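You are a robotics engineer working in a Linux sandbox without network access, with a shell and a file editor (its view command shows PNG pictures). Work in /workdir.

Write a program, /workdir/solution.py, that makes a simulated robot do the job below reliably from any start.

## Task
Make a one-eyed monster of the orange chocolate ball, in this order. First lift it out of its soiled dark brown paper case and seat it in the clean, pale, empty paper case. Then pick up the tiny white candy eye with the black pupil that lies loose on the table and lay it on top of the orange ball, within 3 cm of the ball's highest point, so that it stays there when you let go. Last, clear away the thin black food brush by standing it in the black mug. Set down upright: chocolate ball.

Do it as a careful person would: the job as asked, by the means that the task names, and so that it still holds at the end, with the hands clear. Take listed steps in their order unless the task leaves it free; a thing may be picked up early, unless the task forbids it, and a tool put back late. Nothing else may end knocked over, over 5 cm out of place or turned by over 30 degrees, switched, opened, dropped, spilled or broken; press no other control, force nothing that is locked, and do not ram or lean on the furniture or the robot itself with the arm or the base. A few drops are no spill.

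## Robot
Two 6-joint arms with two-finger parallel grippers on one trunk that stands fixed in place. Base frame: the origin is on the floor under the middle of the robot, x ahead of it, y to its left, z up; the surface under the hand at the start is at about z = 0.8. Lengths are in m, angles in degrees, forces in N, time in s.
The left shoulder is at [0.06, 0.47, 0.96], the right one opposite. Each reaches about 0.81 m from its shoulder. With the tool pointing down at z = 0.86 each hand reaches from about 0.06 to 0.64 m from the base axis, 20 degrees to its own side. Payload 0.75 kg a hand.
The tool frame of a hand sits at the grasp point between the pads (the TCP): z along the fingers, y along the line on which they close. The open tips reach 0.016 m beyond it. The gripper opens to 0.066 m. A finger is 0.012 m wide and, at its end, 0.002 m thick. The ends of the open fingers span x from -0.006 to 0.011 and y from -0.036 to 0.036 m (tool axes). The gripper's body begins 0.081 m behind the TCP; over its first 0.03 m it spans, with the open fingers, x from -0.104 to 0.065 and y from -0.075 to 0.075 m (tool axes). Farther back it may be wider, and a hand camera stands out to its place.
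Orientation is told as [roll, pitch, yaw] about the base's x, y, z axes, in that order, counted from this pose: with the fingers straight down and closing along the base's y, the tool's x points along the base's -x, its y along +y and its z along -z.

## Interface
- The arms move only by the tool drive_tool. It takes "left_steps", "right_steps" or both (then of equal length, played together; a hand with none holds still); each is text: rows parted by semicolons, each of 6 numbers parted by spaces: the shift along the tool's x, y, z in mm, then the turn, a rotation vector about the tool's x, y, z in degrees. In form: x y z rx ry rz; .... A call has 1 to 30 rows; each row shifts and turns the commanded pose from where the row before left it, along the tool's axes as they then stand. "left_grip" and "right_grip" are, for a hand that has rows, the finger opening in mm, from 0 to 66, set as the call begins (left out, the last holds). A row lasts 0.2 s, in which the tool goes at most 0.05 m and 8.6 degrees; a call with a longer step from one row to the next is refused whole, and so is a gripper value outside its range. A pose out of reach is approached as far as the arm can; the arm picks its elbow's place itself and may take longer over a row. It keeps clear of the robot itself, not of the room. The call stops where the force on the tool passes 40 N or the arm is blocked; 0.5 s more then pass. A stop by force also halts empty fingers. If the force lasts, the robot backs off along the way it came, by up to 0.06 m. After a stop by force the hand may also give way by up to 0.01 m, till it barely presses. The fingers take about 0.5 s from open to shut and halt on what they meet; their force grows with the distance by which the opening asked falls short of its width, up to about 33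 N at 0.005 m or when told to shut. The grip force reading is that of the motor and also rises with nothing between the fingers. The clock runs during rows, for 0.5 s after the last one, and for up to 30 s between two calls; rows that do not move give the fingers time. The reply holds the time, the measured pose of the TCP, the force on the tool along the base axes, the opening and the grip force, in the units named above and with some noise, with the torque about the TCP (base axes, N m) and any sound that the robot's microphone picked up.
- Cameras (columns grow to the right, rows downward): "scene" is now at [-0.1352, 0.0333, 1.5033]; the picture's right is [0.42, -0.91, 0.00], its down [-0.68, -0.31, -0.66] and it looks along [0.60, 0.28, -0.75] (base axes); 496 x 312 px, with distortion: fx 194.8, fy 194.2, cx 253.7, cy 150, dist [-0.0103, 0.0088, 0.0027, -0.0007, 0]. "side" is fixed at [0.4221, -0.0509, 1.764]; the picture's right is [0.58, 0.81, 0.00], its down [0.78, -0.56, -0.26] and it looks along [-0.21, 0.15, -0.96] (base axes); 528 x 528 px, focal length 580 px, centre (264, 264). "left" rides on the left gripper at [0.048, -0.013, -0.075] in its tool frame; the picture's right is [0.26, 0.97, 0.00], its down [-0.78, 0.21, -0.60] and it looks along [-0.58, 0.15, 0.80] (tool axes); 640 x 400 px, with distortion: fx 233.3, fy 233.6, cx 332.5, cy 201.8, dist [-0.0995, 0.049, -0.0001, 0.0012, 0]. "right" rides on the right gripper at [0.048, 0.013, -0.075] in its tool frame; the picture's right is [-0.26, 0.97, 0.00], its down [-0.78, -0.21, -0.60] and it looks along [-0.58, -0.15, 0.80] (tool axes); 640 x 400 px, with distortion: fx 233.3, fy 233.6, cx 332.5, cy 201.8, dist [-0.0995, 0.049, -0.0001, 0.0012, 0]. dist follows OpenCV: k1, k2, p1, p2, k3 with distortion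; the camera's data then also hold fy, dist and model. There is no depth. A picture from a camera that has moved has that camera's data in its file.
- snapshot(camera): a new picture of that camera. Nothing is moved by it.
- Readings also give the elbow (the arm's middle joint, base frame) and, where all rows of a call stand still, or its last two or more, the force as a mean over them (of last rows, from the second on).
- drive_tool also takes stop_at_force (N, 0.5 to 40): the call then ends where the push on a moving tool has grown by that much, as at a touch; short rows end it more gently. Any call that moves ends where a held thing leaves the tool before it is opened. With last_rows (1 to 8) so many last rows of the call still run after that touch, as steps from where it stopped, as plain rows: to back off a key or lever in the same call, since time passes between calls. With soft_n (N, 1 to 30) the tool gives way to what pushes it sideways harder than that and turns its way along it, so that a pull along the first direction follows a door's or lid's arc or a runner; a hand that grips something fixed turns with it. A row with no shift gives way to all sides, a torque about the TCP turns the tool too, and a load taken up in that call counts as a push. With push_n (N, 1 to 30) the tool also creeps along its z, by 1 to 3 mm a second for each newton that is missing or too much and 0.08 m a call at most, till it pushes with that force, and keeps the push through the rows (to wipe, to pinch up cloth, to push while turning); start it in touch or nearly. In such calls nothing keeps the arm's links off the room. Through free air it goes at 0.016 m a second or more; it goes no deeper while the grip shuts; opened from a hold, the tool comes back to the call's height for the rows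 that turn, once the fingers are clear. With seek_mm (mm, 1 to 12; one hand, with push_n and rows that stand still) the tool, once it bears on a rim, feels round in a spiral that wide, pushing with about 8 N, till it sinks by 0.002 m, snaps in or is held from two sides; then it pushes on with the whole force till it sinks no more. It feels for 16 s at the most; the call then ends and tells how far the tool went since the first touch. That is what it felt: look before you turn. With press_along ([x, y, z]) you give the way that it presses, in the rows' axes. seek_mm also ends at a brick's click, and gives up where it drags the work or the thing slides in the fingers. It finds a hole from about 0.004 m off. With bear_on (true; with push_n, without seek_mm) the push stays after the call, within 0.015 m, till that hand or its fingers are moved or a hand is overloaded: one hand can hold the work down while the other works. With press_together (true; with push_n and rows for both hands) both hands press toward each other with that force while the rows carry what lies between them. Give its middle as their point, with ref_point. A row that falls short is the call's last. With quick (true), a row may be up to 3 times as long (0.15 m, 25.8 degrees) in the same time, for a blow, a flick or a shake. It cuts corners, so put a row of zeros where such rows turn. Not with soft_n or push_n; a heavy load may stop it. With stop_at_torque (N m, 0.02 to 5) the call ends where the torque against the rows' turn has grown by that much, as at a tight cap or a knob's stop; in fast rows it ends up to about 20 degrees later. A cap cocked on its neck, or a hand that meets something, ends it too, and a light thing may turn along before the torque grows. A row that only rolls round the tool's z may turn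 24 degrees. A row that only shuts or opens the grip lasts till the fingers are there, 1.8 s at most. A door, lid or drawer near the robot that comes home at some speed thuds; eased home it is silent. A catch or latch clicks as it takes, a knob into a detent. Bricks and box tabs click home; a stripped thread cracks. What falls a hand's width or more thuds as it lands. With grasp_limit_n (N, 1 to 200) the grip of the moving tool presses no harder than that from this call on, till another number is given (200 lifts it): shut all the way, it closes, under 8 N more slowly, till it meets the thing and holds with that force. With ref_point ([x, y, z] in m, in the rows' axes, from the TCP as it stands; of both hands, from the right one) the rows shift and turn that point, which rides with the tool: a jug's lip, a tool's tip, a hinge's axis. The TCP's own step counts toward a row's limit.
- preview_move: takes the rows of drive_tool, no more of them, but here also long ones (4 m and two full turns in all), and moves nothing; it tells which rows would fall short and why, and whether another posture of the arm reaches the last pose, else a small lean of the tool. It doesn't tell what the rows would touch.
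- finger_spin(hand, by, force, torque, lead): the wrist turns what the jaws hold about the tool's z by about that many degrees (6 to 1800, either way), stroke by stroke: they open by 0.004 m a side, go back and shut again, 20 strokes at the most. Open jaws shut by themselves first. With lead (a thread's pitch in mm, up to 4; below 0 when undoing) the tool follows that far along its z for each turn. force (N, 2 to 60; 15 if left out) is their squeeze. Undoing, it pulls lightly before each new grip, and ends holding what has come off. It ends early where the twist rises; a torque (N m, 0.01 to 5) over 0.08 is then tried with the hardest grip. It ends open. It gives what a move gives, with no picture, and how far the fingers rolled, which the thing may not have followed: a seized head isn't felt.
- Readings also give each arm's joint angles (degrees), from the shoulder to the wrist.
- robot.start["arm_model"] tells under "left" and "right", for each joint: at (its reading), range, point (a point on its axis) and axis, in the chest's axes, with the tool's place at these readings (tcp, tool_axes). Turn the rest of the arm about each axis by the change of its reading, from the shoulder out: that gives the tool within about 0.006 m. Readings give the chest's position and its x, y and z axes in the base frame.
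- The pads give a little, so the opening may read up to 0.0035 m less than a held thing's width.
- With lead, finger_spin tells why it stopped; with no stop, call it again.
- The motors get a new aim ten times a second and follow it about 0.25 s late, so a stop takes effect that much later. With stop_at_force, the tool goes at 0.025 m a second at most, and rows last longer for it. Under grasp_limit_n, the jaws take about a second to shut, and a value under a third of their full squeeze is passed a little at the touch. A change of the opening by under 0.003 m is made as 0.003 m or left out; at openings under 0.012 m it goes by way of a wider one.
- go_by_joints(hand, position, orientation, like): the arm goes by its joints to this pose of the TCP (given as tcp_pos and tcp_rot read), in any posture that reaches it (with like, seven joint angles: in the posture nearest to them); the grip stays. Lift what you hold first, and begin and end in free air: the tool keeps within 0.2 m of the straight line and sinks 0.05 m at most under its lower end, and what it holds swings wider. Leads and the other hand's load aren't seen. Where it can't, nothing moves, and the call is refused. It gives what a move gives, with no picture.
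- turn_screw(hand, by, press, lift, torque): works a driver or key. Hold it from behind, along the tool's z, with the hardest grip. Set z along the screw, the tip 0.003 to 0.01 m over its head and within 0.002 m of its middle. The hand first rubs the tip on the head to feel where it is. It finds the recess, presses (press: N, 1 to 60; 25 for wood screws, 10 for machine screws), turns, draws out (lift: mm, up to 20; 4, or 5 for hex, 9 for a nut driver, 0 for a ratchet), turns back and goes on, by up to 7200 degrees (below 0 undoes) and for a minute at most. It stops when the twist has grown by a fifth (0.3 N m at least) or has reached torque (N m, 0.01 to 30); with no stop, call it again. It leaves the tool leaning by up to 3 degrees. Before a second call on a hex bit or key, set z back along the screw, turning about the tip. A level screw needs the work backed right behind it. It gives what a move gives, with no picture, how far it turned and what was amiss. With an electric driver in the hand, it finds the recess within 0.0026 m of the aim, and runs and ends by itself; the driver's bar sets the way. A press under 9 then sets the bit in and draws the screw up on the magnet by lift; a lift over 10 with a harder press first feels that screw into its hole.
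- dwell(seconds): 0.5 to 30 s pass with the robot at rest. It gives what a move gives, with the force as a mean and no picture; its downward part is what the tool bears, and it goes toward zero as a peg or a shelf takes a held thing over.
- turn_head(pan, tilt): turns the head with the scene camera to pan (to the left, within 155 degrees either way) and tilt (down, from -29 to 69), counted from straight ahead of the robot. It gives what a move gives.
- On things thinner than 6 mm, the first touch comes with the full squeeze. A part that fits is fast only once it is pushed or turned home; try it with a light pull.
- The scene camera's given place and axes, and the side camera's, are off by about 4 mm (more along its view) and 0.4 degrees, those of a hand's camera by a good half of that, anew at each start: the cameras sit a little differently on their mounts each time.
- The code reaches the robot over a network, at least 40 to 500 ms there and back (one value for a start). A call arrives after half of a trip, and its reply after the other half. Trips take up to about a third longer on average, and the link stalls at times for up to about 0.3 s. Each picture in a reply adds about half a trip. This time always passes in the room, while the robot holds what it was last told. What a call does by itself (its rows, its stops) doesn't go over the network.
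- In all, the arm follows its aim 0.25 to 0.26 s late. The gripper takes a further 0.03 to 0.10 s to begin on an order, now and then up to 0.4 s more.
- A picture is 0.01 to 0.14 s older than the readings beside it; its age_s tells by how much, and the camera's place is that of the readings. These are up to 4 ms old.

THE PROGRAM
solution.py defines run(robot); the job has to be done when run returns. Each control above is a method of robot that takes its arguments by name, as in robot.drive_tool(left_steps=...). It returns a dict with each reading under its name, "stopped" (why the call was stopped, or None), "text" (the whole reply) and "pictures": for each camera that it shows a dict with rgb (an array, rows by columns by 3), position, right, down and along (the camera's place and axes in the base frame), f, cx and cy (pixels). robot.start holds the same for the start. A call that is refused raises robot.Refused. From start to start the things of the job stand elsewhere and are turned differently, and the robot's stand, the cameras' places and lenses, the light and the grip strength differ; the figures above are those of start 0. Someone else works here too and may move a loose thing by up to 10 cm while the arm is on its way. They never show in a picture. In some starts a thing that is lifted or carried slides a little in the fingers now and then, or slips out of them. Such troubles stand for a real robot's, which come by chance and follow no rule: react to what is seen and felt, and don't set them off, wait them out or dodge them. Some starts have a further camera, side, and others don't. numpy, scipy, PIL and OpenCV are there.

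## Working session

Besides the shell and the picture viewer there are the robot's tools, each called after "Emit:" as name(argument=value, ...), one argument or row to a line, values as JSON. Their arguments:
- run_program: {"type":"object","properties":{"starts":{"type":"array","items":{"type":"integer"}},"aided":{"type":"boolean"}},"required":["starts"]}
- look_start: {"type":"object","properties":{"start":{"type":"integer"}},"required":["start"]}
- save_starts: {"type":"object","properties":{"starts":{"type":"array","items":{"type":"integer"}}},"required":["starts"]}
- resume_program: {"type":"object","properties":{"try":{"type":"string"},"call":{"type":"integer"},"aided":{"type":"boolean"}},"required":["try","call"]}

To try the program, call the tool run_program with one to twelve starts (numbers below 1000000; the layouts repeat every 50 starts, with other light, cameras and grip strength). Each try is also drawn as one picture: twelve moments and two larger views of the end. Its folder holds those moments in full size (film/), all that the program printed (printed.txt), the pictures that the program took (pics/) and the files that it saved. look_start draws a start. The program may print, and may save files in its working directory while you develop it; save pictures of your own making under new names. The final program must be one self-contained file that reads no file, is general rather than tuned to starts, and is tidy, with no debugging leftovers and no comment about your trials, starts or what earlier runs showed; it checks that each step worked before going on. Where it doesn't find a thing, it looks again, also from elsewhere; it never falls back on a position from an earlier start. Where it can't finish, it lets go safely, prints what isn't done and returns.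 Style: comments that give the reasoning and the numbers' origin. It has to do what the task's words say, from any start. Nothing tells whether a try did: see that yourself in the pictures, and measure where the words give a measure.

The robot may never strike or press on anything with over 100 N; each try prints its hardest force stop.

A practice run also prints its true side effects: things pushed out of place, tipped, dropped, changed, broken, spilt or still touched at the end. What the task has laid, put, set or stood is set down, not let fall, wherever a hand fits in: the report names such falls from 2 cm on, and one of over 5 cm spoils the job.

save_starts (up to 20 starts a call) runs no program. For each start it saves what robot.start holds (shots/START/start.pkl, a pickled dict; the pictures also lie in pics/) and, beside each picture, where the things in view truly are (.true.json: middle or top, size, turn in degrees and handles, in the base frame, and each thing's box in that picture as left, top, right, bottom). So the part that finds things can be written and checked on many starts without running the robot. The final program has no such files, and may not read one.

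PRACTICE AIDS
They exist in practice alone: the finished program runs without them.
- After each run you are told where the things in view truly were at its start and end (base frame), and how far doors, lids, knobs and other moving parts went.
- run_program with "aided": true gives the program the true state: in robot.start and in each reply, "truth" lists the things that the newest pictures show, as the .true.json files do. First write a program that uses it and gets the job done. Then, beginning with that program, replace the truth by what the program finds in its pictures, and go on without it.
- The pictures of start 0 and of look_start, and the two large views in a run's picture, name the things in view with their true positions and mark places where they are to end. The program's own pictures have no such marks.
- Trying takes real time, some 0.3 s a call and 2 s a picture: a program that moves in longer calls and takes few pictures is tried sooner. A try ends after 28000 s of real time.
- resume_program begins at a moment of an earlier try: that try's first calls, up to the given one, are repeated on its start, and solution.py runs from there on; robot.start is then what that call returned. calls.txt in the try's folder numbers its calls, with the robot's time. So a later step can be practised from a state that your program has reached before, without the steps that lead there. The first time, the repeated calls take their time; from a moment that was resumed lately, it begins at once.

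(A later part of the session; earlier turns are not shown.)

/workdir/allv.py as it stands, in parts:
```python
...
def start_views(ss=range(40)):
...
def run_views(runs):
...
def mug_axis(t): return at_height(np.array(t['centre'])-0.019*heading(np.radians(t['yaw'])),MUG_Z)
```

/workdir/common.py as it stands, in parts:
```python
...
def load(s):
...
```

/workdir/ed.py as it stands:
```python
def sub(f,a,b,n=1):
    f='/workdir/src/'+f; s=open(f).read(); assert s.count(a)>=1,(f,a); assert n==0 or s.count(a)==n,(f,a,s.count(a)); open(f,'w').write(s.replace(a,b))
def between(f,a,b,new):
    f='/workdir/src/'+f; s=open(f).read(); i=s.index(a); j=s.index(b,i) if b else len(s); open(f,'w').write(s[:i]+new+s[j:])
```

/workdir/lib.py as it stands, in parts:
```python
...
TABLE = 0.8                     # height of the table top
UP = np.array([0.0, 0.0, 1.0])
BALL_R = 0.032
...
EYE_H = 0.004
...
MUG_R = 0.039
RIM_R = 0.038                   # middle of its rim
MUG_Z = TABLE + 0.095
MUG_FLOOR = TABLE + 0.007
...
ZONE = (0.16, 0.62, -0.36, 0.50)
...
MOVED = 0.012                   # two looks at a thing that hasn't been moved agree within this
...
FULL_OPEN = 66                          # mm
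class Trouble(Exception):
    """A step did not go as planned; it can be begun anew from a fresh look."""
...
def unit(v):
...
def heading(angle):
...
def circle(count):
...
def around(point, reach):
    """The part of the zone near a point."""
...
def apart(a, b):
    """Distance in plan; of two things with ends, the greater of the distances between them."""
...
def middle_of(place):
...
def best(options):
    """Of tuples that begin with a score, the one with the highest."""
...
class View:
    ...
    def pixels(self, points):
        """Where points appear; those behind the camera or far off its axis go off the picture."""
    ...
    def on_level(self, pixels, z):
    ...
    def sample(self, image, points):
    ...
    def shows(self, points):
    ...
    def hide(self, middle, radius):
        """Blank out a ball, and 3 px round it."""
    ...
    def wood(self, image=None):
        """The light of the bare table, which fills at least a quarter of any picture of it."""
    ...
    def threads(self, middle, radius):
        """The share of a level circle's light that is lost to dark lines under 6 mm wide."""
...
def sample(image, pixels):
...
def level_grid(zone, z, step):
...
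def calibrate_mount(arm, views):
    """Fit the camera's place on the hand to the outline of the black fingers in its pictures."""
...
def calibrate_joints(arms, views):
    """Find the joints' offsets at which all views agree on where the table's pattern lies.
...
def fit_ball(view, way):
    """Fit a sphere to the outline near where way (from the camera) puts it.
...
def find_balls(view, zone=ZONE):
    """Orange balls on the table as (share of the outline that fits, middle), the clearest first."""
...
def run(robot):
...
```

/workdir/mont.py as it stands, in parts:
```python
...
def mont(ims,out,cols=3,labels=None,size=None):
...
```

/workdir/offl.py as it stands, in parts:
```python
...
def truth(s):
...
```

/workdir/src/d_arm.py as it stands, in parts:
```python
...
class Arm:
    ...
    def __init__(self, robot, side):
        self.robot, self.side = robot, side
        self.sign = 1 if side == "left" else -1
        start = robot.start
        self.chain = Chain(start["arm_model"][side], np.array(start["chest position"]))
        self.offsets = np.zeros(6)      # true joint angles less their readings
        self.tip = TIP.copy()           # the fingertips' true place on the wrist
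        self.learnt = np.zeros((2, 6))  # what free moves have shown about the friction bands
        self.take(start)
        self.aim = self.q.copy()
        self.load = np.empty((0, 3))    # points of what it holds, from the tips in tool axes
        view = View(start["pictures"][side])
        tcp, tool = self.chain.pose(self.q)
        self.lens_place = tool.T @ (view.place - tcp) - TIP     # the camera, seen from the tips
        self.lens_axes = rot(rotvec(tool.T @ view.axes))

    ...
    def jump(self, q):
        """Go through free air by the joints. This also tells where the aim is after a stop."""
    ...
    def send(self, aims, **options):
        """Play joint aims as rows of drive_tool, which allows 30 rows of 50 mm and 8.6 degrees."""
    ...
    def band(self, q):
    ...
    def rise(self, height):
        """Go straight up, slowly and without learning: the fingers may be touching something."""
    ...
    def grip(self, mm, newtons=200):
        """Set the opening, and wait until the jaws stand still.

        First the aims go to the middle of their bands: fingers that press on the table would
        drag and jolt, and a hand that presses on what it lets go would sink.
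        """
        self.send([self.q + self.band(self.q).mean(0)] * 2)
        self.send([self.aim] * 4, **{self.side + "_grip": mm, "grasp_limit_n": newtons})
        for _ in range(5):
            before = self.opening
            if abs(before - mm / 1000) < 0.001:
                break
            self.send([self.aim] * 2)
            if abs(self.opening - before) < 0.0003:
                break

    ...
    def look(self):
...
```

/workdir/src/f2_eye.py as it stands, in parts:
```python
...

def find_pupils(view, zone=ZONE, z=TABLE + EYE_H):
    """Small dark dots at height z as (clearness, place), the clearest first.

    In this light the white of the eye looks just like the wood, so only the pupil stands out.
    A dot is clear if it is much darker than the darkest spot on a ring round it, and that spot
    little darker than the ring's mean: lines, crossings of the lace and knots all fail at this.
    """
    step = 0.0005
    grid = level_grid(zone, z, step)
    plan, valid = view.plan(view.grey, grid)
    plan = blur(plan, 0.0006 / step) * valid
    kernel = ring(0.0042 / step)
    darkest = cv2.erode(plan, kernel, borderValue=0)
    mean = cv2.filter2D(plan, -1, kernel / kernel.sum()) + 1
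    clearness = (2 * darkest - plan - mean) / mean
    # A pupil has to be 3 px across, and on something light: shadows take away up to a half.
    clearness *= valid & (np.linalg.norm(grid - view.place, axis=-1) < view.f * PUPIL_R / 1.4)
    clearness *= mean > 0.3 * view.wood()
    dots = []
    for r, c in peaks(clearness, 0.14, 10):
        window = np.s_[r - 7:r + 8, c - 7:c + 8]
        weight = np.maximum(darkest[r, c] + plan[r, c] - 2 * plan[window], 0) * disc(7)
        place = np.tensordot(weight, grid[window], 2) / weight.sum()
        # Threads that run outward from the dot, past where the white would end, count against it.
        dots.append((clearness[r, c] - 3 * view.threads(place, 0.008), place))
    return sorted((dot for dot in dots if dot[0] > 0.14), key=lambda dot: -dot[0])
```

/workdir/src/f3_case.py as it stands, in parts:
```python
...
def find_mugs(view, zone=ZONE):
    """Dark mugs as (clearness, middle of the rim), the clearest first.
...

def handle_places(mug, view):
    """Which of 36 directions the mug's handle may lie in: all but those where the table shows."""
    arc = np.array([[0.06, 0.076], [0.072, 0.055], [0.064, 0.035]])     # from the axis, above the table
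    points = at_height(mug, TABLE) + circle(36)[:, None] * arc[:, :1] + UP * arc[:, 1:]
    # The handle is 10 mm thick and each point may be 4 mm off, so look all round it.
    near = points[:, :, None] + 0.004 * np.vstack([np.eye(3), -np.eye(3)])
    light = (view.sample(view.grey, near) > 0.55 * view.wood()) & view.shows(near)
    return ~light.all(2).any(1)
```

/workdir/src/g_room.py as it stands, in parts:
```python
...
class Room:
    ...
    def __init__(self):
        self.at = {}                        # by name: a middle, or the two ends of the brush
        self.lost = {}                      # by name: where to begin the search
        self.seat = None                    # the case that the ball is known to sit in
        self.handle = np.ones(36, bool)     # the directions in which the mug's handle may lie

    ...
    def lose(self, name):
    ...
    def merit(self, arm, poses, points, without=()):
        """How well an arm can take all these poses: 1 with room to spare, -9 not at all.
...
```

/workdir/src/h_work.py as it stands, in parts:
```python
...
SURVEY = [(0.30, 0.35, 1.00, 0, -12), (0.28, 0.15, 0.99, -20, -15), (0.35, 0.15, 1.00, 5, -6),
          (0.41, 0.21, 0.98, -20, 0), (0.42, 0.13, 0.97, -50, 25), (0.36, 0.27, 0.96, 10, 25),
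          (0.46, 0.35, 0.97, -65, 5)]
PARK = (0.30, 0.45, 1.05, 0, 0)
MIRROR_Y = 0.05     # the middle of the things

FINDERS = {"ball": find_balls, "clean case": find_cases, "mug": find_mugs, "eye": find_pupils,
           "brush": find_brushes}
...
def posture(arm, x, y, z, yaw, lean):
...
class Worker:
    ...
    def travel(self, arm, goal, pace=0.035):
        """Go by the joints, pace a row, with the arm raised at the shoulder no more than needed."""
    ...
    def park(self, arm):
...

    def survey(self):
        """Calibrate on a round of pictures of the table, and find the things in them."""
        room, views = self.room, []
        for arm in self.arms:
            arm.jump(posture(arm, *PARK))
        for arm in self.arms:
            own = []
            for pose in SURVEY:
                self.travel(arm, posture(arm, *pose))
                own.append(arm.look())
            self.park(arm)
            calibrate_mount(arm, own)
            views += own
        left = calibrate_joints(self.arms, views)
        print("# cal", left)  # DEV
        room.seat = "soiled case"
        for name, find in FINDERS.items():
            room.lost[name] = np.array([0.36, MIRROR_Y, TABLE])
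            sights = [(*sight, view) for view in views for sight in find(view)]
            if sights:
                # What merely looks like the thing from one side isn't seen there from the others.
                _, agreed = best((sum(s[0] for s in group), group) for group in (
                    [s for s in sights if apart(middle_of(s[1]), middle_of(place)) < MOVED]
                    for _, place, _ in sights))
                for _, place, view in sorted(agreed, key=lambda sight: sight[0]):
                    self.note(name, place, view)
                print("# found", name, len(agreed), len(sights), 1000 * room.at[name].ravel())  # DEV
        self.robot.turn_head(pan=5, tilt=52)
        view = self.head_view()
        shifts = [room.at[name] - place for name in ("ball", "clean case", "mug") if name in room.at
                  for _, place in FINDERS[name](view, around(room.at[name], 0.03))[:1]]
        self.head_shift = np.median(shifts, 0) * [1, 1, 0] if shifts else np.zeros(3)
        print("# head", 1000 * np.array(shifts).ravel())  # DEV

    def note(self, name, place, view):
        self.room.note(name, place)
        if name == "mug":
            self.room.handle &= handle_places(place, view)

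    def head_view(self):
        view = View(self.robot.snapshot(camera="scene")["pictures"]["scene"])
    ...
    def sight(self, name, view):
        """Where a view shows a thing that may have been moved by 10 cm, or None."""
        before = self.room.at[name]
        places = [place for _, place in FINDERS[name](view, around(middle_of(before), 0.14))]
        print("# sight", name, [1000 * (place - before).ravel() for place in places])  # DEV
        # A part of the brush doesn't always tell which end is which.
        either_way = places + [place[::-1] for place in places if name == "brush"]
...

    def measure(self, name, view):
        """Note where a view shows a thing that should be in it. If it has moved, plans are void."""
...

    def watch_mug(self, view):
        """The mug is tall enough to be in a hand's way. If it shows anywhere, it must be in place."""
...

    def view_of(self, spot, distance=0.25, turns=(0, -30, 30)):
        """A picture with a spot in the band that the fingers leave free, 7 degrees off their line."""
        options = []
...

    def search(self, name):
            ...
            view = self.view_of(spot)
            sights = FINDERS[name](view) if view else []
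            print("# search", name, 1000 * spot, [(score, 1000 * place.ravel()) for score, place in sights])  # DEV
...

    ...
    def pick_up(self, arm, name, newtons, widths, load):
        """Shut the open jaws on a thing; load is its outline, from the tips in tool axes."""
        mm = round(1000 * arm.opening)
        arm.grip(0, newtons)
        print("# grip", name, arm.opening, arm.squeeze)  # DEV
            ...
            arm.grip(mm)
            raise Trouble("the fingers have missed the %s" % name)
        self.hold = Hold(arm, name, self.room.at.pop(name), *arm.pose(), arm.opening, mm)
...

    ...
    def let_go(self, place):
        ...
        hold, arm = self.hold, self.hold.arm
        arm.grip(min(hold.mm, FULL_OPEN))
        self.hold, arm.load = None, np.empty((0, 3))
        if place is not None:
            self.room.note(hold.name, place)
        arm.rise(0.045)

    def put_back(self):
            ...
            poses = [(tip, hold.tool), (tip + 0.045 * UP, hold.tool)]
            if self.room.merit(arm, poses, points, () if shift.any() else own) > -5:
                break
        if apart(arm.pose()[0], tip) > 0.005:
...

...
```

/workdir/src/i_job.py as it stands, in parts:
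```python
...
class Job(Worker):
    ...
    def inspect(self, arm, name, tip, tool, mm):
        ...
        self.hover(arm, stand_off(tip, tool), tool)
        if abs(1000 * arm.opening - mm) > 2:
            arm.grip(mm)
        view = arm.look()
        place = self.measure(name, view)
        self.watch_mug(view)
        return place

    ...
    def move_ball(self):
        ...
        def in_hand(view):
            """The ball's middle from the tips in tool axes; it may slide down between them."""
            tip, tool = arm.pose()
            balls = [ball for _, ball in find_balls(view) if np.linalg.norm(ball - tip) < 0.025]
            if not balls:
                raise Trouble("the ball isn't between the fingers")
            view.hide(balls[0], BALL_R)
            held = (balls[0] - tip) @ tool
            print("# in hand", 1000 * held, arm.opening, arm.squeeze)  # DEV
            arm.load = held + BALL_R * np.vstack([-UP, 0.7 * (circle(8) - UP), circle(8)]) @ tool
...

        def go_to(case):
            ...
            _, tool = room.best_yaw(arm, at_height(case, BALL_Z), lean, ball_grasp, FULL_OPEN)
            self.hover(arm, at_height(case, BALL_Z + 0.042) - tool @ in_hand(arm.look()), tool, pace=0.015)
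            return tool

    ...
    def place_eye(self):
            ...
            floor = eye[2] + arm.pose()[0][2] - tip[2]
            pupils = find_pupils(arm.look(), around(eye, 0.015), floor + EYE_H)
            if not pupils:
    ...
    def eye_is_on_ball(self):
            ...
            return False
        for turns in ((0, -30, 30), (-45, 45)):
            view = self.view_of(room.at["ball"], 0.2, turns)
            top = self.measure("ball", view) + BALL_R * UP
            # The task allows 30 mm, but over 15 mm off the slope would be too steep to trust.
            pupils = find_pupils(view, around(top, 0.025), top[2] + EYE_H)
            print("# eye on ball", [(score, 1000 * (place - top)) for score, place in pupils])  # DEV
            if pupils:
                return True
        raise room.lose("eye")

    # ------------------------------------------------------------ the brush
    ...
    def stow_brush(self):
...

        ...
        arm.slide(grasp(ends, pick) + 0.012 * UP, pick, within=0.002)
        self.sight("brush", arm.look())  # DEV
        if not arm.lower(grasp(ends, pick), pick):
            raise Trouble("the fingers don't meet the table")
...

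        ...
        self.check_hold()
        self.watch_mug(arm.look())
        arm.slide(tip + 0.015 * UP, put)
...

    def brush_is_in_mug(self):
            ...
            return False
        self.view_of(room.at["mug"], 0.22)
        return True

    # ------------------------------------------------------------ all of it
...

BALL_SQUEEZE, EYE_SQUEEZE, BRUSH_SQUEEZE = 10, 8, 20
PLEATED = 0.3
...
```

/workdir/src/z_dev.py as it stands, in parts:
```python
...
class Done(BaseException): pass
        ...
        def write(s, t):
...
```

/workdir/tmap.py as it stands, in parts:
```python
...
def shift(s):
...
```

View /workdir/pics/a.png

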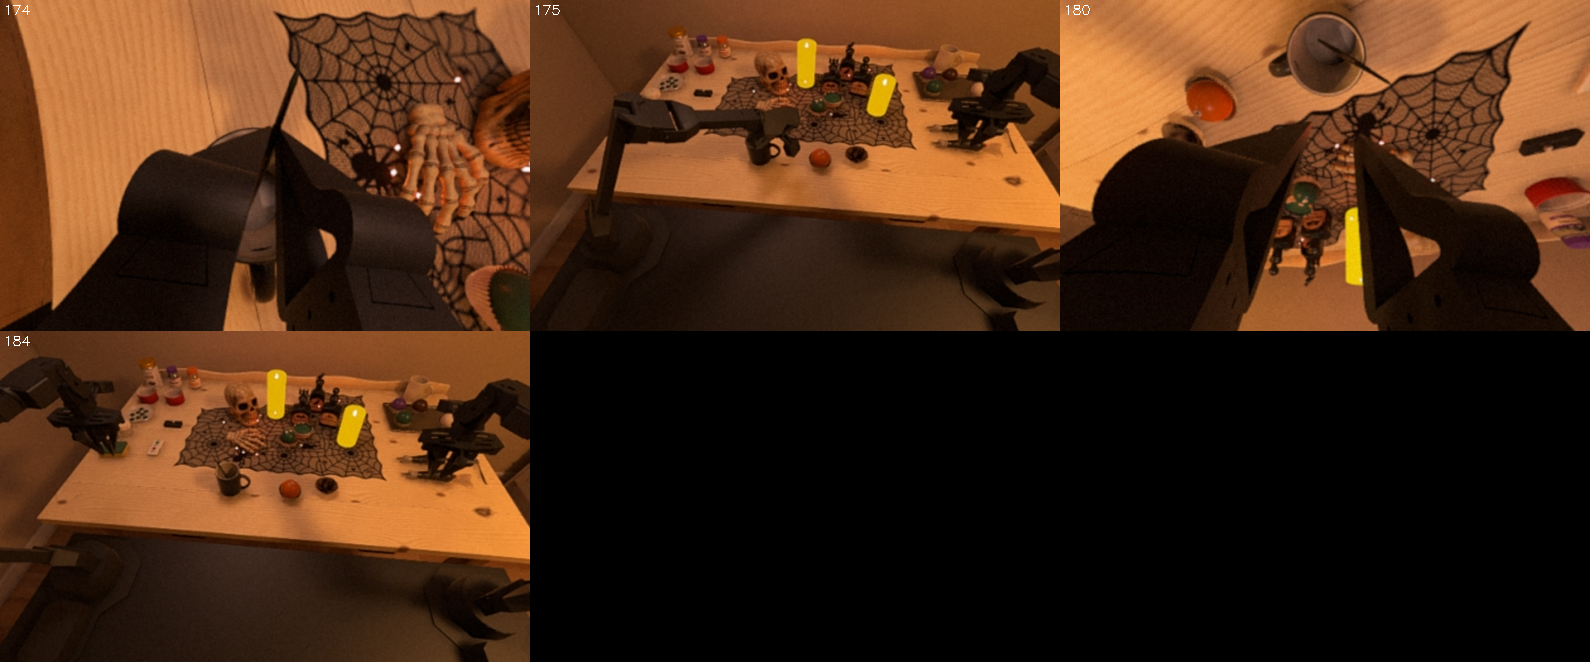

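```bash
cd /workdir; cat > e1.py <<'E'
from ed import *
sub('f3_case.py','def handle_places','''def mug_contrast(view, mug):
    """How much darker the foot of a mug within 9 mm of this place is than the table round it.

    This serves when a hand hides the rim. It is not a number if the foot is hidden too.
    """
    facing = np.arctan2(*(view.place - mug)[1::-1]) + np.radians(np.arange(-90, 91, 15))
    wall = np.vstack([0.031 * heading(facing) + UP * z for z in (0.008, 0.025, 0.045)])
    ground = np.vstack([0.049 * heading(facing)] + [0.049 * heading(facing[::12]) + UP * z for z in (0.02, 0.04)])
    middles = level_grid(np.repeat(mug[:2], 2) + [-0.009, 0.01, -0.009, 0.01], TABLE, 0.003).reshape(-1, 1, 3)
    # The glaze keeps a quarter of the table's light, and a shadow over a half.
    light = np.clip(view.grey / view.wood(), 0.25, 0.55) / 0.3
    (outside, some), (inside, more) = ((view.sample(light, middles + part), view.shows(middles + part))
                                       for part in (ground, wall))
    if min(some.mean(), more.mean()) < 0.5:
        return np.nan
    return np.max((outside * some).sum(1) / (some.sum(1) + 1e-6) - (inside * more).sum(1) / (more.sum(1) + 1e-6))


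def handle_places''')
open('/workdir/src/f4_brush.py','a').write('''def standing_brush(view, mug):
    """How dark, against its two sides, the darkest line is that leads from a mug's floor over its rim."""
    feet = level_grid(np.repeat(mug[:2], 2) + [-0.033, 0.034, -0.033, 0.034], MUG_FLOOR, 0.003).reshape(-1, 3)
    feet = feet[np.linalg.norm((feet - mug)[:, :2], axis=1) < 0.034, None]
    rests = mug + (RIM_R - 0.003) * circle(120)[:, None, None]
    points = rests + unit(rests - feet) * np.linspace(-0.055, 0.015, 12)[:, None]
    aside = 0.006 * unit(np.cross(rests - feet, rests - view.place))
    ground = np.minimum(view.sample(view.grey, points + aside), view.sample(view.grey, points - aside))
    dark = (1 - view.sample(view.grey, points) / ground) * view.shows(points)
    return np.percentile(dark, 25, axis=-1).max()


''')
E
python e1.py; cat > t31.py <<'E'
from allv import *
import time
T=[];F=[];S=[]
rng=np.random.default_rng(0)
for v in itertools.chain(run_views(['012_start1','012_start3','012_start8']),start_views()):
    if 'mug' not in v.truth or (v.run=='012_start3' and v.n>300): continue
    m=mug_axis(v.truth['mug'])
    f=[p for s,p in find_mugs(v,around(m,0.03))]
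    if v.cam=='scene':
        if f: m=f[0]
        elif v.n: m=m+[0.012,0.007,0]
        T.append((mug_contrast(v,m),v.run,v.n,bool(f)))
        for d in (0.025,0.04,0.07):
            F+=[(mug_contrast(v,m+d*u),d) for u in circle(8)]
    elif f and np.linalg.norm(m-v.place)<0.3:
        t=time.time(); S.append((round(float(standing_brush(v,f[0])),2),v.run[-1],v.n))
print(time.time()-t); print(sorted(S)[::-1][:12])
print('nan',[(t[1][-1],t[2]) for t in T if t[0]!=t[0]])
print([(round(float(t[0]),2),t[1][-3:],t[2],t[3]) for t in sorted(t for t in T if t[0]==t[0])[:10]],np.nanmedian([t[0] for t in T]))
for d in (0.025,0.04,0.07): print(d,np.nanpercentile([f[0] for f in F if f[1]==d],[50,75,90,99,100]))
E
timeout 500 python t31.py
```

```text
2.216888427734375
[(0.62, '8', 180), (0.39, '3', 295), (0.36, '3', 292), (0.34, '8', 119), (0.34, '8', 116), (0.34, '3', 298), (0.32, '3', 268), (0.32, '3', 250), (0.32, '1', 113), (0.31, '3', 289), (0.3, '3', 247), (0.26, '8', 25)]
nan [('3', 110), ('3', 125), ('3', 143), ('3', 161), ('3', 178), ('3', 194)]
[(0.7, 's20', 0, True), (0.71, 's3', 0, True), (0.72, 'rt3', 253, False), (0.72, 's22', 0, True), (0.74, 'rt3', 40, True), (0.74, 'rt3', 74, True), (0.75, 'rt3', 37, True), (0.75, 's9', 0, True), (0.76, 's29', 0, True), (0.76, 's27', 0, True)] 0.8607231486267677
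0.025 [0.62 0.72 0.8  0.9  1.  ]
0.04 [0.3  0.38 0.46 0.56 0.58]
0.07 [0.02 0.05 0.1  0.18 0.35]
```

```bash
cd /workdir; cat > e1.py <<'E'
from ed import *
# the arm remembers what opening was asked
sub('d_arm.py','''        self.load = np.empty((0, 3))    # points''','''        self.mm = FULL_OPEN             # the opening last asked for
        self.load = np.empty((0, 3))    # points''')
sub('d_arm.py','''        self.send([self.q + self.band(self.q).mean(0)] * 2)
''','''        self.send([self.q + self.band(self.q).mean(0)] * 2)
        self.mm = mm
''')
# eye
sub('f2_eye.py','def find_pupils(view, zone=ZONE, z=TABLE + EYE_H):','def find_pupils(view, zone=ZONE, z=TABLE + EYE_H, wary=True):')
sub('f2_eye.py','''all fail at this.
    """''','''all fail at this.
    Where the eye is known to be, there is no need to be wary of the second part, which the edge
    of a finger's shadow would spoil.
    """''')
sub('f2_eye.py','clearness = (2 * darkest - plan - mean) / mean','clearness = (darkest - plan - wary * (mean - darkest)) / mean')
sub('f2_eye.py','''    # A pupil has to be 3 px across, and on something light: shadows take away up to a half.
''','''    # A pupil has to be 3 px across, and on something light: shadows take away up to two thirds.
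''')
sub('f2_eye.py','mean > 0.3 * view.wood()','mean > 0.22 * view.wood()')
sub('f2_eye.py','- 3 * view.threads(place, 0.008)','- 3 * wary * view.threads(place, 0.008)')
sub('f4_brush.py','MUG_FLOOR, 0.003).reshape','MUG_FLOOR, 0.004).reshape')
# room
sub('g_room.py','''        self.seat = None    ''','''        self.front = ZONE[0]                # x of the table's front edge
        self.seat = None    ''')
open('/workdir/src/f4_brush.py','a').write('''def table_front(view):
    """The x of the table's front edge, where the dark floor gives way to the wood."""
    grid = level_grid((ZONE[0] - 0.04, 0.36, -0.2, 0.3), TABLE, 0.002)
    light = np.percentile(view.sample(view.grey, grid), 60, axis=1)
    return grid[2 + np.argmax(light[4:] - light[:-4]), 0, 0]


''')
# worker
between('h_work.py','    def survey','    def note','''    def survey(self):
        """Calibrate on a round of pictures of the table, and find the things in them."""
        room, views = self.room, []
        for arm in self.arms:
            arm.jump(posture(arm, *PARK))
        for arm in self.arms:
            own = []
            for pose in SURVEY:
                self.travel(arm, posture(arm, *pose))
                own.append(arm.look())
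            self.park(arm)
            calibrate_mount(arm, own)
            views += own
        left = calibrate_joints(self.arms, views)
        print("# cal", left)  # DEV
        self.robot.turn_head(pan=5, tilt=52)
        head = self.head_view()
        room.front, room.seat = table_front(head), "soiled case"
        for name in FINDERS:
            room.lost[name] = np.array([0.36, MIRROR_Y, TABLE])
            sights = [(*sight, view) for view in views for sight in self.find(name, view)]
            if sights:
                # What merely looks like the thing from one side isn't seen there from the others.
                _, agreed = best((sum(s[0] for s in group), group) for group in (
                    [s for s in sights if apart(middle_of(s[1]), middle_of(place)) < MOVED]
                    for _, place, _ in sights))
                for _, place, view in sorted(agreed, key=lambda sight: sight[0]):
                    self.note(name, place, view)
                print("# found", name, len(agreed), len(sights), 1000 * room.at[name].ravel())  # DEV
        shifts = [room.at[name] - place for name in ("ball", "clean case", "mug") if name in room.at
                  for _, place in self.find(name, head, around(room.at[name], 0.03))[:1]]
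        self.head_shift = np.median(shifts, 0) * [1, 1, 0] if shifts else np.zeros(3)
        print("# head", 1000 * np.array(shifts).ravel(), room.front)  # DEV

    def find(self, name, view, zone=ZONE):
        """A finder's sights, less those beyond the table's edge and those in the mug's mouth."""
        sights = []
        for score, place in FINDERS[name](view, zone):
            middle = middle_of(place)
            mouth = view.on_level(view.pixels(middle), MUG_Z)
            if middle[0] > self.room.front - 0.012 and (
                    name == "mug" or apart(mouth, self.room.at.get("mug", np.inf)) > MUG_R):
                sights.append((score, place))
        return sights

''')
sub('h_work.py','''FINDERS = {"ball": find_balls, "clean case": find_cases, "mug": find_mugs, "eye": find_pupils,''','''FINDERS = {"mug": find_mugs, "ball": find_balls, "clean case": find_cases, "eye": find_pupils,''')
sub('h_work.py','''        places = [place for _, place in FINDERS[name](view, around(middle_of(before), 0.14))]
''','''        places = [place for _, place in self.find(name, view, around(middle_of(before), 0.14))]
        if name == "eye" and not places:
            places = [place for _, place in find_pupils(view, around(before, MOVED), wary=False)]
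''')
sub('h_work.py','sights = FINDERS[name](view) if view else []','sights = self.find(name, view) if view else []')
between('h_work.py','    def watch_mug','    def view_of','''    def watch_mug(self):
        """The mug is tall enough to be in a hand's way, so the head checks on it where it can."""
        view, mug = self.head_view(), self.room.at["mug"]
        place, contrast = self.sight("mug", view), mug_contrast(view, mug)
        print("# mug contrast", contrast)  # DEV
        # In place its foot has a contrast of 0.7 or more, 40 mm off one of 0.5 or less.
        if contrast < 0.55 or (place is not None and 2 * MOVED < apart(place, mug) and not contrast > 0.7):
            self.room.note("mug", mug if place is None else place)
            raise self.room.lose("mug")

''')
sub('h_work.py','''        mm = round(1000 * arm.opening)
        arm.grip(0, newtons)''','''        mm = arm.mm
        arm.grip(0, newtons)''')
sub('h_work.py','''        arm.grip(min(hold.mm, FULL_OPEN))
''','''        arm.grip(hold.mm)
        if arm.opening < hold.mm / 1000 - 0.0018:
            # The gripper may leave out a change of under 3 mm. A firmer grip makes the change larger.
            arm.grip(0, arm.squeeze + 8)
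            arm.grip(hold.mm)
        if arm.opening < hold.mm / 1000 - 0.0018:
            raise Trouble("the fingers don't open")
''')
sub('h_work.py','''            if self.room.merit(arm, poses, points, () if shift.any() else own) > -5:
''','''            on_table = np.min(hold.place[..., 0]) + shift[0] > self.room.front + 0.02 * shift.any()
            if on_table and self.room.merit(arm, poses, points, () if shift.any() else own) > -5:
''')
sub('h_work.py','''            raise Trouble("the fingers have missed the %s" % name)''','''            arm.rise(0.045)
            raise self.room.lose(name)''')
# job
sub('i_job.py','''        if abs(1000 * arm.opening - mm) > 2:
            arm.grip(mm)
        view = arm.look()
        place = self.measure(name, view)
        self.watch_mug(view)
''','''        if arm.mm != mm:
            arm.grip(mm)
        place = self.measure(name, arm.look())
        self.watch_mug()
''')
sub('i_job.py','''            balls = [ball for _, ball in find_balls(view) if np.linalg.norm(ball - tip) < 0.025]
            if not balls:
                raise Trouble("the ball isn't between the fingers")
            view.hide(balls[0], BALL_R)
            held = (balls[0] - tip) @ tool
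''','''            way, share = fit_ball(view, tip - 0.005 * tool[:, 2] - view.place)
            held = (view.place + way - tip) @ tool
            if share < 0.3 or np.linalg.norm(held) > 0.02:
                raise Trouble("the ball isn't between the fingers")
            view.hide(view.place + way, BALL_R)
''')
sub('i_job.py','tool @ in_hand(arm.look()), tool, pace=0.015)','tool @ in_hand(arm.look()), tool, pace=0.025)')
sub('i_job.py','find_pupils(arm.look(), around(eye, 0.015), floor + EYE_H)','find_pupils(arm.look(), around(eye, MOVED), floor + EYE_H, wary=False)')
sub('i_job.py','find_pupils(view, around(top, 0.025), top[2] + EYE_H)','find_pupils(view, around(top, 0.018), top[2] + EYE_H, wary=False)')
sub('i_job.py','''        self.sight("brush", arm.look())  # DEV
''','''        ends = self.measure("brush", arm.look())[::order]
''')
sub('i_job.py','self.watch_mug(arm.look())','self.watch_mug()',2)
sub('i_job.py','''        self.view_of(room.at["mug"], 0.22)
        return True
''','''        for turns in ((0, -30, 30), (-45, 45)):
            view = self.view_of(room.at["mug"], 0.22, turns)
            dark = standing_brush(view, self.measure("mug", view))
            print("# brush in mug", dark)  # DEV
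            if dark > 0.42:     # the edges of shadows in an empty mug reach 0.33
                return True
        del room.at["standing brush"]
        room.lost["brush"] = room.at["mug"]
        raise Trouble("the brush doesn't show in the mug")
''')
sub('i_job.py','BALL_SQUEEZE, EYE_SQUEEZE, BRUSH_SQUEEZE = 10, 8, 20','BALL_SQUEEZE, EYE_SQUEEZE, BRUSH_SQUEEZE = 16, 8, 20')
E
python e1.py; ./dev.sh; python t24.py eye 012_start1 012_start3 012_start8 | cut -c1-300
```

```text
scene 37 missed 37 [0. 0. 0. 0. 0.]
[(-9.0, '012_3', 34, 1.0, 0.8), (-9.0, '012_3', 40, 1.0, 0.8), (-9.0, '012_3', 74, 1.0, 0.8), (-9.0, '012_3', 110, 1.0, 0.8), (-9.0, '012_3', 125, 1.0, 0.8), (-9.0, '012_3', 143, 1.0, 0.8), (-9.0, '012_3', 161, 1.0, 0.8), (-9.0, '012_3', 178, 1.0, 0.8), (-9.0, '012_3', 194, 1.0, 0.8), (-9.0, '012_3'
hand 81 missed 28 [0.16 0.22 0.3  0.36 0.54]
[(-9.0, '012_3', 168, 1.0, 0.1), (-9.0, '012_3', 184, 1.0, 0.1), (-9.0, '012_3', 115, 1.0, 0.11), (-9.0, '012_3', 276, 1.0, 0.17), (-9.0, '012_3', 233, 1.0, 0.17), (-9.0, '012_8', 102, 1.0, 0.21), (-9.0, '012_8', 148, 1.0, 0.21), (-9.0, '012_1', 115, 1.0, 0.28), (-9.0, '012_3', 272, 1.0, 0.31), (-9.
false 4
0.3 ('012_start3', 233, 'left', array([0.45, 0.06, 0.8 ]), array([ 0.06, -0.04, -0.06]))
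0.25 ('012_start3', 276, 'left', array([0.45, 0.06, 0.8 ]), array([ 0.06, -0.03, -0.06]))
0.21 ('012_start8', 102, 'left', array([ 0.44, -0.11,  0.8 ]), array([ 0.04, -0.09, -0.06]))
0.21 ('012_start8', 148, 'left', array([ 0.44, -0.11,  0.8 ]), array([ 0.05, -0.09, -0.06]))
```

Emit:
run_program(
  starts=[1,2,4,5],
  aided=true,
)

```text
start 1: the program ran to its end; ended at 430 s after 187 calls; force stops 0; side effects: none; picture: runs/013_start1/film.png
truly, at the start (base frame, m): chocolate bomb middle [0.48, -0.09, 0.833], turned -90.0 degrees; paper case middle [0.458, 0.07, 0.814], turned -174.0 degrees; candy eye middle [0.445, -0.008, 0.802], turned -169.0 degrees; food brush middle [0.322, 0.027, 0.803], turned -125.0 degrees; mug middle [0.464, 0.215, 0.847], turned 43.0 degrees; soiled paper case middle [0.48, -0.09, 0.814], turned -90.0 degrees
truly, at the end (base frame, m): chocolate bomb middle [0.459, 0.071, 0.833], turned -79.0 degrees; paper case middle [0.458, 0.07, 0.814], turned -174.0 degrees; candy eye middle [0.458, 0.07, 0.867], turned 170.0 degrees; food brush middle [0.322, 0.027, 0.803], turned -125.0 degrees; mug middle [0.464, 0.215, 0.847], turned 43.0 degrees; round piping nozzle middle [0.572, -0.394, 0.814], turned -4.0 degrees; round-tip piping bag middle [0.569, -0.488, 0.82]; soiled paper case middle [0.48, -0.09, 0.814], turned -90.0 degrees; candle remote middle [0.63, 0.57, 0.807], turned -90.0 degrees; grass piping nozzle middle [0.651, -0.394, 0.814], turned -177.0 degrees; left table drawer middle [0.521, 0.37, 0.683], slid to 0.0 (shut 0.0, open 0.36)
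truly, parts that move: right table drawer slides from 0 (shut) to 360 (open) mm: 0 at the start, 0 to 0 on the way, 0 at the end; left table drawer slides from 0 (shut) to 360 (open) mm: 0 at the start, 0 to 0 on the way, 0 at the end; remote on button slides from 0 (shut) to 2 (open) mm: -0 at the start, -0 to -0 on the way, -0 at the end; remote off button slides from 0 (shut) to 2 (open) mm: -0 at the start, -0 to -0 on the way, -0 at the end; string lights switch slides from -12 (shut) to 0 (open) mm: -0 at the start, -0 to -0 on the way, -0 at the end
126 Trouble: the brush isn't where it was
135 Trouble: the brush isn't where it was
143 Trouble: the brush isn't where it was
151 Trouble: the brush isn't where it was
159 Trouble: the brush isn't where it was
167 Trouble: the brush isn't where it was
175 Trouble: the brush isn't where it was
183 Trouble: the brush isn't where it was
183 Not done: stow_brush

start 2: the program ran to its end; ended at 258 s after 161 calls; force stops 0; side effects: none; picture: runs/013_start2/film.png
truly, at the start (base frame, m): chocolate bomb middle [0.48, -0.09, 0.833], turned -90.0 degrees; paper case middle [0.472, 0.062, 0.814], turned 48.0 degrees; candy eye middle [0.359, -0.075, 0.802], turned 108.0 degrees; food brush middle [0.388, 0.076, 0.803], turned -91.0 degrees; mug middle [0.443, 0.227, 0.847], turned -153.0 degrees; soiled paper case middle [0.48, -0.09, 0.814], turned -90.0 degrees
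truly, at the end (base frame, m): chocolate bomb middle [0.474, 0.063, 0.833], turned -69.0 degrees; paper case middle [0.472, 0.062, 0.814], turned 48.0 degrees; candy eye middle [0.473, 0.061, 0.867], turned 126.0 degrees; food brush middle [0.445, 0.353, 0.874], turned -96.0 degrees; mug middle [0.427, 0.325, 0.847], turned -156.0 degrees; round piping nozzle middle [0.572, -0.394, 0.814], turned -4.0 degrees; round-tip piping bag middle [0.569, -0.488, 0.82]; soiled paper case middle [0.48, -0.09, 0.814], turned -90.0 degrees; remote off button middle [0.616, 0.57, 0.815], slid to -0.0 (shut 0.0, open 0.002); grass piping nozzle middle [0.651, -0.394, 0.814], turned -177.0 degrees; candle remote middle [0.63, 0.57, 0.807], turned -90.0 degrees; right table drawer middle [0.521, -0.27, 0.683], slid to 0.0 (shut 0.0, open 0.36); left table drawer middle [0.521, 0.37, 0.683], slid to 0.0 (shut 0.0, open 0.36)
truly, parts that move: right table drawer slides from 0 (shut) to 360 (open) mm: 0 at the start, 0 to 0 on the way, 0 at the end; left table drawer slides from 0 (shut) to 360 (open) mm: 0 at the start, 0 to 0 on the way, 0 at the end; remote on button slides from 0 (shut) to 2 (open) mm: -0 at the start, -0 to -0 on the way, -0 at the end; remote off button slides from 0 (shut) to 2 (open) mm: -0 at the start, -0 to -0 on the way, -0 at the end; string lights switch slides from -12 (shut) to 0 (open) mm: -0 at the start, -0 to -0 on the way, -0 at the end
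 74 Trouble: the mug isn't where it was
121 Trouble: the brush isn't where it was

start 4: the program ran to its end; ended at 441 s after 225 calls; force stops 0; side effects: none; picture: runs/013_start4/film.png
truly, at the start (base frame, m): chocolate bomb middle [0.48, -0.09, 0.833], turned -90.0 degrees; paper case middle [0.449, 0.045, 0.814], turned -71.0 degrees; candy eye middle [0.323, -0.011, 0.802], turned -53.0 degrees; food brush middle [0.33, 0.2, 0.803], turned -142.0 degrees; mug middle [0.468, 0.299, 0.847], turned 113.0 degrees; soiled paper case middle [0.48, -0.09, 0.814], turned -90.0 degrees
truly, at the end (base frame, m): chocolate bomb middle [0.45, 0.046, 0.833], turned -79.0 degrees; paper case middle [0.449, 0.045, 0.814], turned -71.0 degrees; candy eye middle [0.448, 0.049, 0.867], turned -116.0 degrees; food brush middle [0.475, 0.303, 0.874], turned -100.0 degrees; mug middle [0.468, 0.299, 0.847], turned 113.0 degrees; round piping nozzle middle [0.572, -0.394, 0.814], turned -4.0 degrees; round-tip piping bag middle [0.569, -0.488, 0.82]; soiled paper case middle [0.481, -0.091, 0.814], turned -90.0 degrees; remote off button middle [0.616, 0.57, 0.815], slid to -0.0 (shut 0.0, open 0.002); grass piping nozzle middle [0.651, -0.394, 0.814], turned -177.0 degrees; candle remote middle [0.63, 0.57, 0.807], turned -90.0 degrees; remote on button middle [0.651, 0.57, 0.815], slid to -0.0 (shut 0.0, open 0.002); grass-tip piping bag middle [0.652, -0.488, 0.821]; right table drawer middle [0.521, -0.27, 0.683], slid to 0.0 (shut 0.0, open 0.36); left table drawer middle [0.521, 0.37, 0.683], slid to 0.0 (shut 0.0, open 0.36)
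truly, parts that move: right table drawer slides from 0 (shut) to 360 (open) mm: 0 at the start, 0 to 0 on the way, 0 at the end; left table drawer slides from 0 (shut) to 360 (open) mm: 0 at the start, 0 to 0 on the way, 0 at the end; string lights switch slides from -12 (shut) to 0 (open) mm: -0 at the start, -0 to -0 on the way, -0 at the end; remote off button slides from 0 (shut) to 2 (open) mm: -0 at the start, -0 to -0 on the way, -0 at the end; remote on button slides from 0 (shut) to 2 (open) mm: -0 at the start, -0 to -0 on the way, -0 at the end
107 Trouble: the eye isn't where it was
137 Trouble: the left arm was stopped: stopped in row 4 (left hand): the held thing left the tool; the commanded pose is now the measured one
153 Trouble: the eye has moved

start 5: the program ran to its end; ended at 529 s after 260 calls; force stops 0; side effects: none; picture: runs/013_start5/film.png
truly, at the start (base frame, m): chocolate bomb middle [0.43, -0.09, 0.833], turned -90.0 degrees; paper case middle [0.424, 0.089, 0.814], turned -113.0 degrees; candy eye middle [0.278, -0.086, 0.802], turned -160.0 degrees; food brush middle [0.281, 0.181, 0.803], turned -78.0 degrees; mug middle [0.421, 0.244, 0.847], turned 59.0 degrees; soiled paper case middle [0.43, -0.09, 0.814], turned -90.0 degrees; left eye of the bomb middle [0.655, 0.06, 0.866], turned -79.0 degrees
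truly, at the end (base frame, m): chocolate bomb middle [0.425, 0.089, 0.833], turned -59.0 degrees; paper case middle [0.424, 0.089, 0.814], turned -113.0 degrees; candy eye middle [0.423, 0.091, 0.867], turned -137.0 degrees; food brush middle [0.42, 0.248, 0.875], turned -110.0 degrees; mug middle [0.421, 0.244, 0.847], turned 59.0 degrees; round piping nozzle middle [0.522, -0.394, 0.814], turned -4.0 degrees; round-tip piping bag middle [0.519, -0.488, 0.82]; soiled paper case middle [0.43, -0.09, 0.814], turned -91.0 degrees; grass piping nozzle middle [0.601, -0.394, 0.814], turned -177.0 degrees; candle remote middle [0.58, 0.57, 0.807], turned -90.0 degrees; grass-tip piping bag middle [0.602, -0.488, 0.821]; left table drawer middle [0.471, 0.37, 0.683], slid to 0.0 (shut 0.0, open 0.36); right table drawer middle [0.471, -0.27, 0.683], slid to 0.0 (shut 0.0, open 0.36); sponge middle [0.545, 0.72, 0.816]
truly, parts that move: right table drawer slides from 0 (shut) to 360 (open) mm: 0 at the start, 0 to 0 on the way, 0 at the end; left table drawer slides from 0 (shut) to 360 (open) mm: 0 at the start, 0 to 0 on the way, 0 at the end; remote off button slides from 0 (shut) to 2 (open) mm: -0 at the start, -0 to -0 on the way, -0 at the end; remote on button slides from 0 (shut) to 2 (open) mm: -0 at the start, -0 to -0 on the way, -0 at the end; string lights switch slides from -12 (shut) to 0 (open) mm: -0 at the start, -0 to -0 on the way, -0 at the end
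118 Trouble: the brush isn't where it was
129 Trouble: the brush isn't where it was
140 Trouble: the brush isn't where it was
151 Trouble: the brush isn't where it was
190 Trouble: the brush doesn't show in the mug
256 The brush is nowhere to be seen.
256 Not done: stow_brush
```

```bash
cd /workdir; for s in 1 2 4 5; do echo == $s; grep -E "in hand|plan|grip|contrast|in mug|seated|on ball|release|pleats|miss" runs/013_start$s/out.txt | sed 's/np.float64//g; s/array//g' | awk '{ if ($3=="mug") printf "%s ", substr($5,1,4); else print }' | cut -c1-130 | head -34; done 2>&1 | sed -E 's/([0-9]\.[0-9]{2})[0-9]+/\1/g' | grep -v "plan brush" | head -110
```

```text
== 1
 34 # plan ball right 35.0 0.60
0.88 0.88  47 # miss [-0.95  0.33  1.31]
 51 # grip ball 0.06 14.4
 53 # in hand [-0.22 -0.11 -5.31] 0.06 13.6
 55 # in hand [-0.91 -0.26 -4.68] 0.06 13.8
 55 # pleats 0.44 [-0.2  1.2  0. ]
 56 # in hand [-0.95 -0.29 -4.75] 0.06 13.8
 59 # in hand [-0.33 -0.03 -5.31] 0.06 14.3
 62 # pleats ((0.48), ([0.46, 0.07, 0.83]))
 68 # seated 0.58 [-0.2  -0.2  -5.13] 0.83
 68 # plan eye left 20.0 0.69
0.85  82 # eye miss [ 5.98 -0.04 -2.18] 806.06 0.37
 94 # eye miss [-6.14  1.77  2.24] 800.69 0.43
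101 # eye miss [-0.04  0.54  0.02] 800.49 0.37
104 # grip eye 0.00 17.4
115 # release [-0.49  0.56  0.02]
121 # eye on ball [((0.51), ([-1.06, -1.93,  4.  ]))]
== 2
 34 # plan ball right 35.0 0.61
0.84 0.79  45 # miss [ 0.44 -0.39  0.94]
 49 # grip ball 0.06 14.4
 51 # in hand [ 1.18 -0.04 -5.8 ] 0.06 14.4
 53 # in hand [ 0.33 -0.18 -5.22] 0.06 14.0
 53 # pleats 0.46 [ 2.6 -0.2  0. ]
 54 # in hand [ 0.3  -0.21 -5.19] 0.06 14.0
 59 # in hand [ 1.    0.02 -5.62] 0.06 14.4
 63 # pleats ((0.39), ([0.47, 0.06, 0.83]))
 69 # seated 0.39 [-1.6  -1.6  -5.84] 0.83
 69 # plan eye left 20.0 0.78
1.93  79 # plan eye left 20.0 0.78
0.94  90 # eye miss [ 2.27 -0.12 -0.83] 802.46 0.35
 98 # eye miss [-0.17  0.72  0.06] 802.57 0.49
101 # grip eye 0.00 13.5
110 # release [-0.59 -0.27  0.42]
116 # eye on ball [((0.56), ([-2.32, -2.71,  4.  ]))]
0.86 140 # grip brush 0.00 20.3
143 # plan standing 0.85
0.86 0.87 157 # brush in mug 0.65
== 4
 34 # plan ball right 29.99 0.68
0.92 0.89  46 # miss [0.63 0.99 0.45]
 50 # grip ball 0.06 15.6
 52 # in hand [ 0.74 -0.03 -6.16] 0.06 15.2
 54 # in hand [ 0.44 -0.18 -6.  ] 0.06 15.5
 54 # pleats 0.73 [-2.3 -1.6  0. ]
 55 # in hand [ 0.32 -0.18 -5.9 ] 0.06 15.5
 60 # in hand [ 0.73 -0.02 -6.28] 0.06 15.5
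 63 # pleats ((0.51), ([0.45, 0.05, 0.83]))
 69 # seated 0.36 [-0.2  -1.6  -4.98] 0.83
 69 # plan eye left 10.0 0.86
0.89  82 # eye miss [ 4.8  -0.12 -0.85] 807.49 0.36
 93 # eye miss [-6.34  1.64  1.12] 800.32 0.42
101 # eye miss [-2.13 -1.32  0.37] 800.03 0.29
104 # grip eye 0.0 25.9
112 # plan eye left 10.0 0.86
0.89 125 # eye miss [ 2.41  0.28 -0.43] 800.27 0.38
133 # eye miss [ 0.65 -1.31 -0.11] 800.11 0.34
136 # grip eye 0.00 20.1
146 # plan eye left 10.0 0.86
0.89 157 # plan eye left 20.0 0.67
nan 169 # eye miss [ 0.    0.16 -0.  ] 800.46 0.47
172 # grip eye 0.00 17.3
183 # release [0.03 0.82 0.23]
189 # eye on ball [((0.61), ([-0.84,  2.03,  4.  ]))]
nan 204 # grip brush 0.00 20.5
207 # plan standing 0.85
0.86 0.90 221 # brush in mug 0.61
== 5
 34 # plan ball right 35.0 0.59
0.93 0.91  47 # miss [ 0.73 -0.11 -0.45]
 51 # grip ball 0.06 13.9
 53 # in hand [ 2.22  0.04 -7.31] 0.06 14.0
 55 # in hand [ 1.74 -0.14 -6.74] 0.06 14.0
 55 # pleats 0.67 [-0.2  1.9  0. ]
 56 # in hand [ 1.79 -0.12 -6.81] 0.06 14.0
 61 # in hand [ 2.21  0.02 -7.11] 0.06 13.5
 66 # pleats ((0.44), ([0.43, 0.09, 0.83]))
 72 # seated 0.43 [ 1.9 -1.6 -6.7] 0.83
 72 # plan eye left 14.99 0.84
0.89  87 # eye miss [ 3.7  -0.12 -0.99] 802.58 0.43
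 96 # eye miss [ 0.42 -0.25 -0.11] 802.52 0.44
 99 # grip eye 0.00 5.0
107 # release [ 0.42  0.71 -0.76]
113 # eye on ball [((0.58), ([-0.9 ,  1.12,  4.  ]))]
0.91 170 # grip brush 0.00 17.5
173 # plan standing 0.85
0.92 0.96 188 # brush in mug 0.41
190 # brush in mug 0.24
```

```bash
cd /workdir; cat > pw.py <<'E'
# pw.py cols width RUN:n,n,a-b ... : montage of logged pictures of several runs
import sys,pickle,numpy as np
from mont import mont
ims=[];lab=[]
for a in sys.argv[3:]:
    run,ns=a.split(':'); start,log=pickle.load(open(f'runs/{run}/log.pkl','rb'))
    for p in ns.split(','):
        for n in range(int(p.split('-')[0]),int(p.split('-')[-1])+1):
            if n<=len(log) and log[n-1][0]=='snapshot':
                ims.append(list(log[n-1][2]['pictures'].values())[0]['rgb']); lab.append(run.split('start')[1]+':%d'%n)
w=int(sys.argv[2]); mont(ims,'pics/a.png',int(sys.argv[1]),labels=lab,size=(w,w*5//8))
E
python pw.py 3 500 013_start1:120-126 013_start2:121 013_start5:118,186-190
```

```text
(no output)
```

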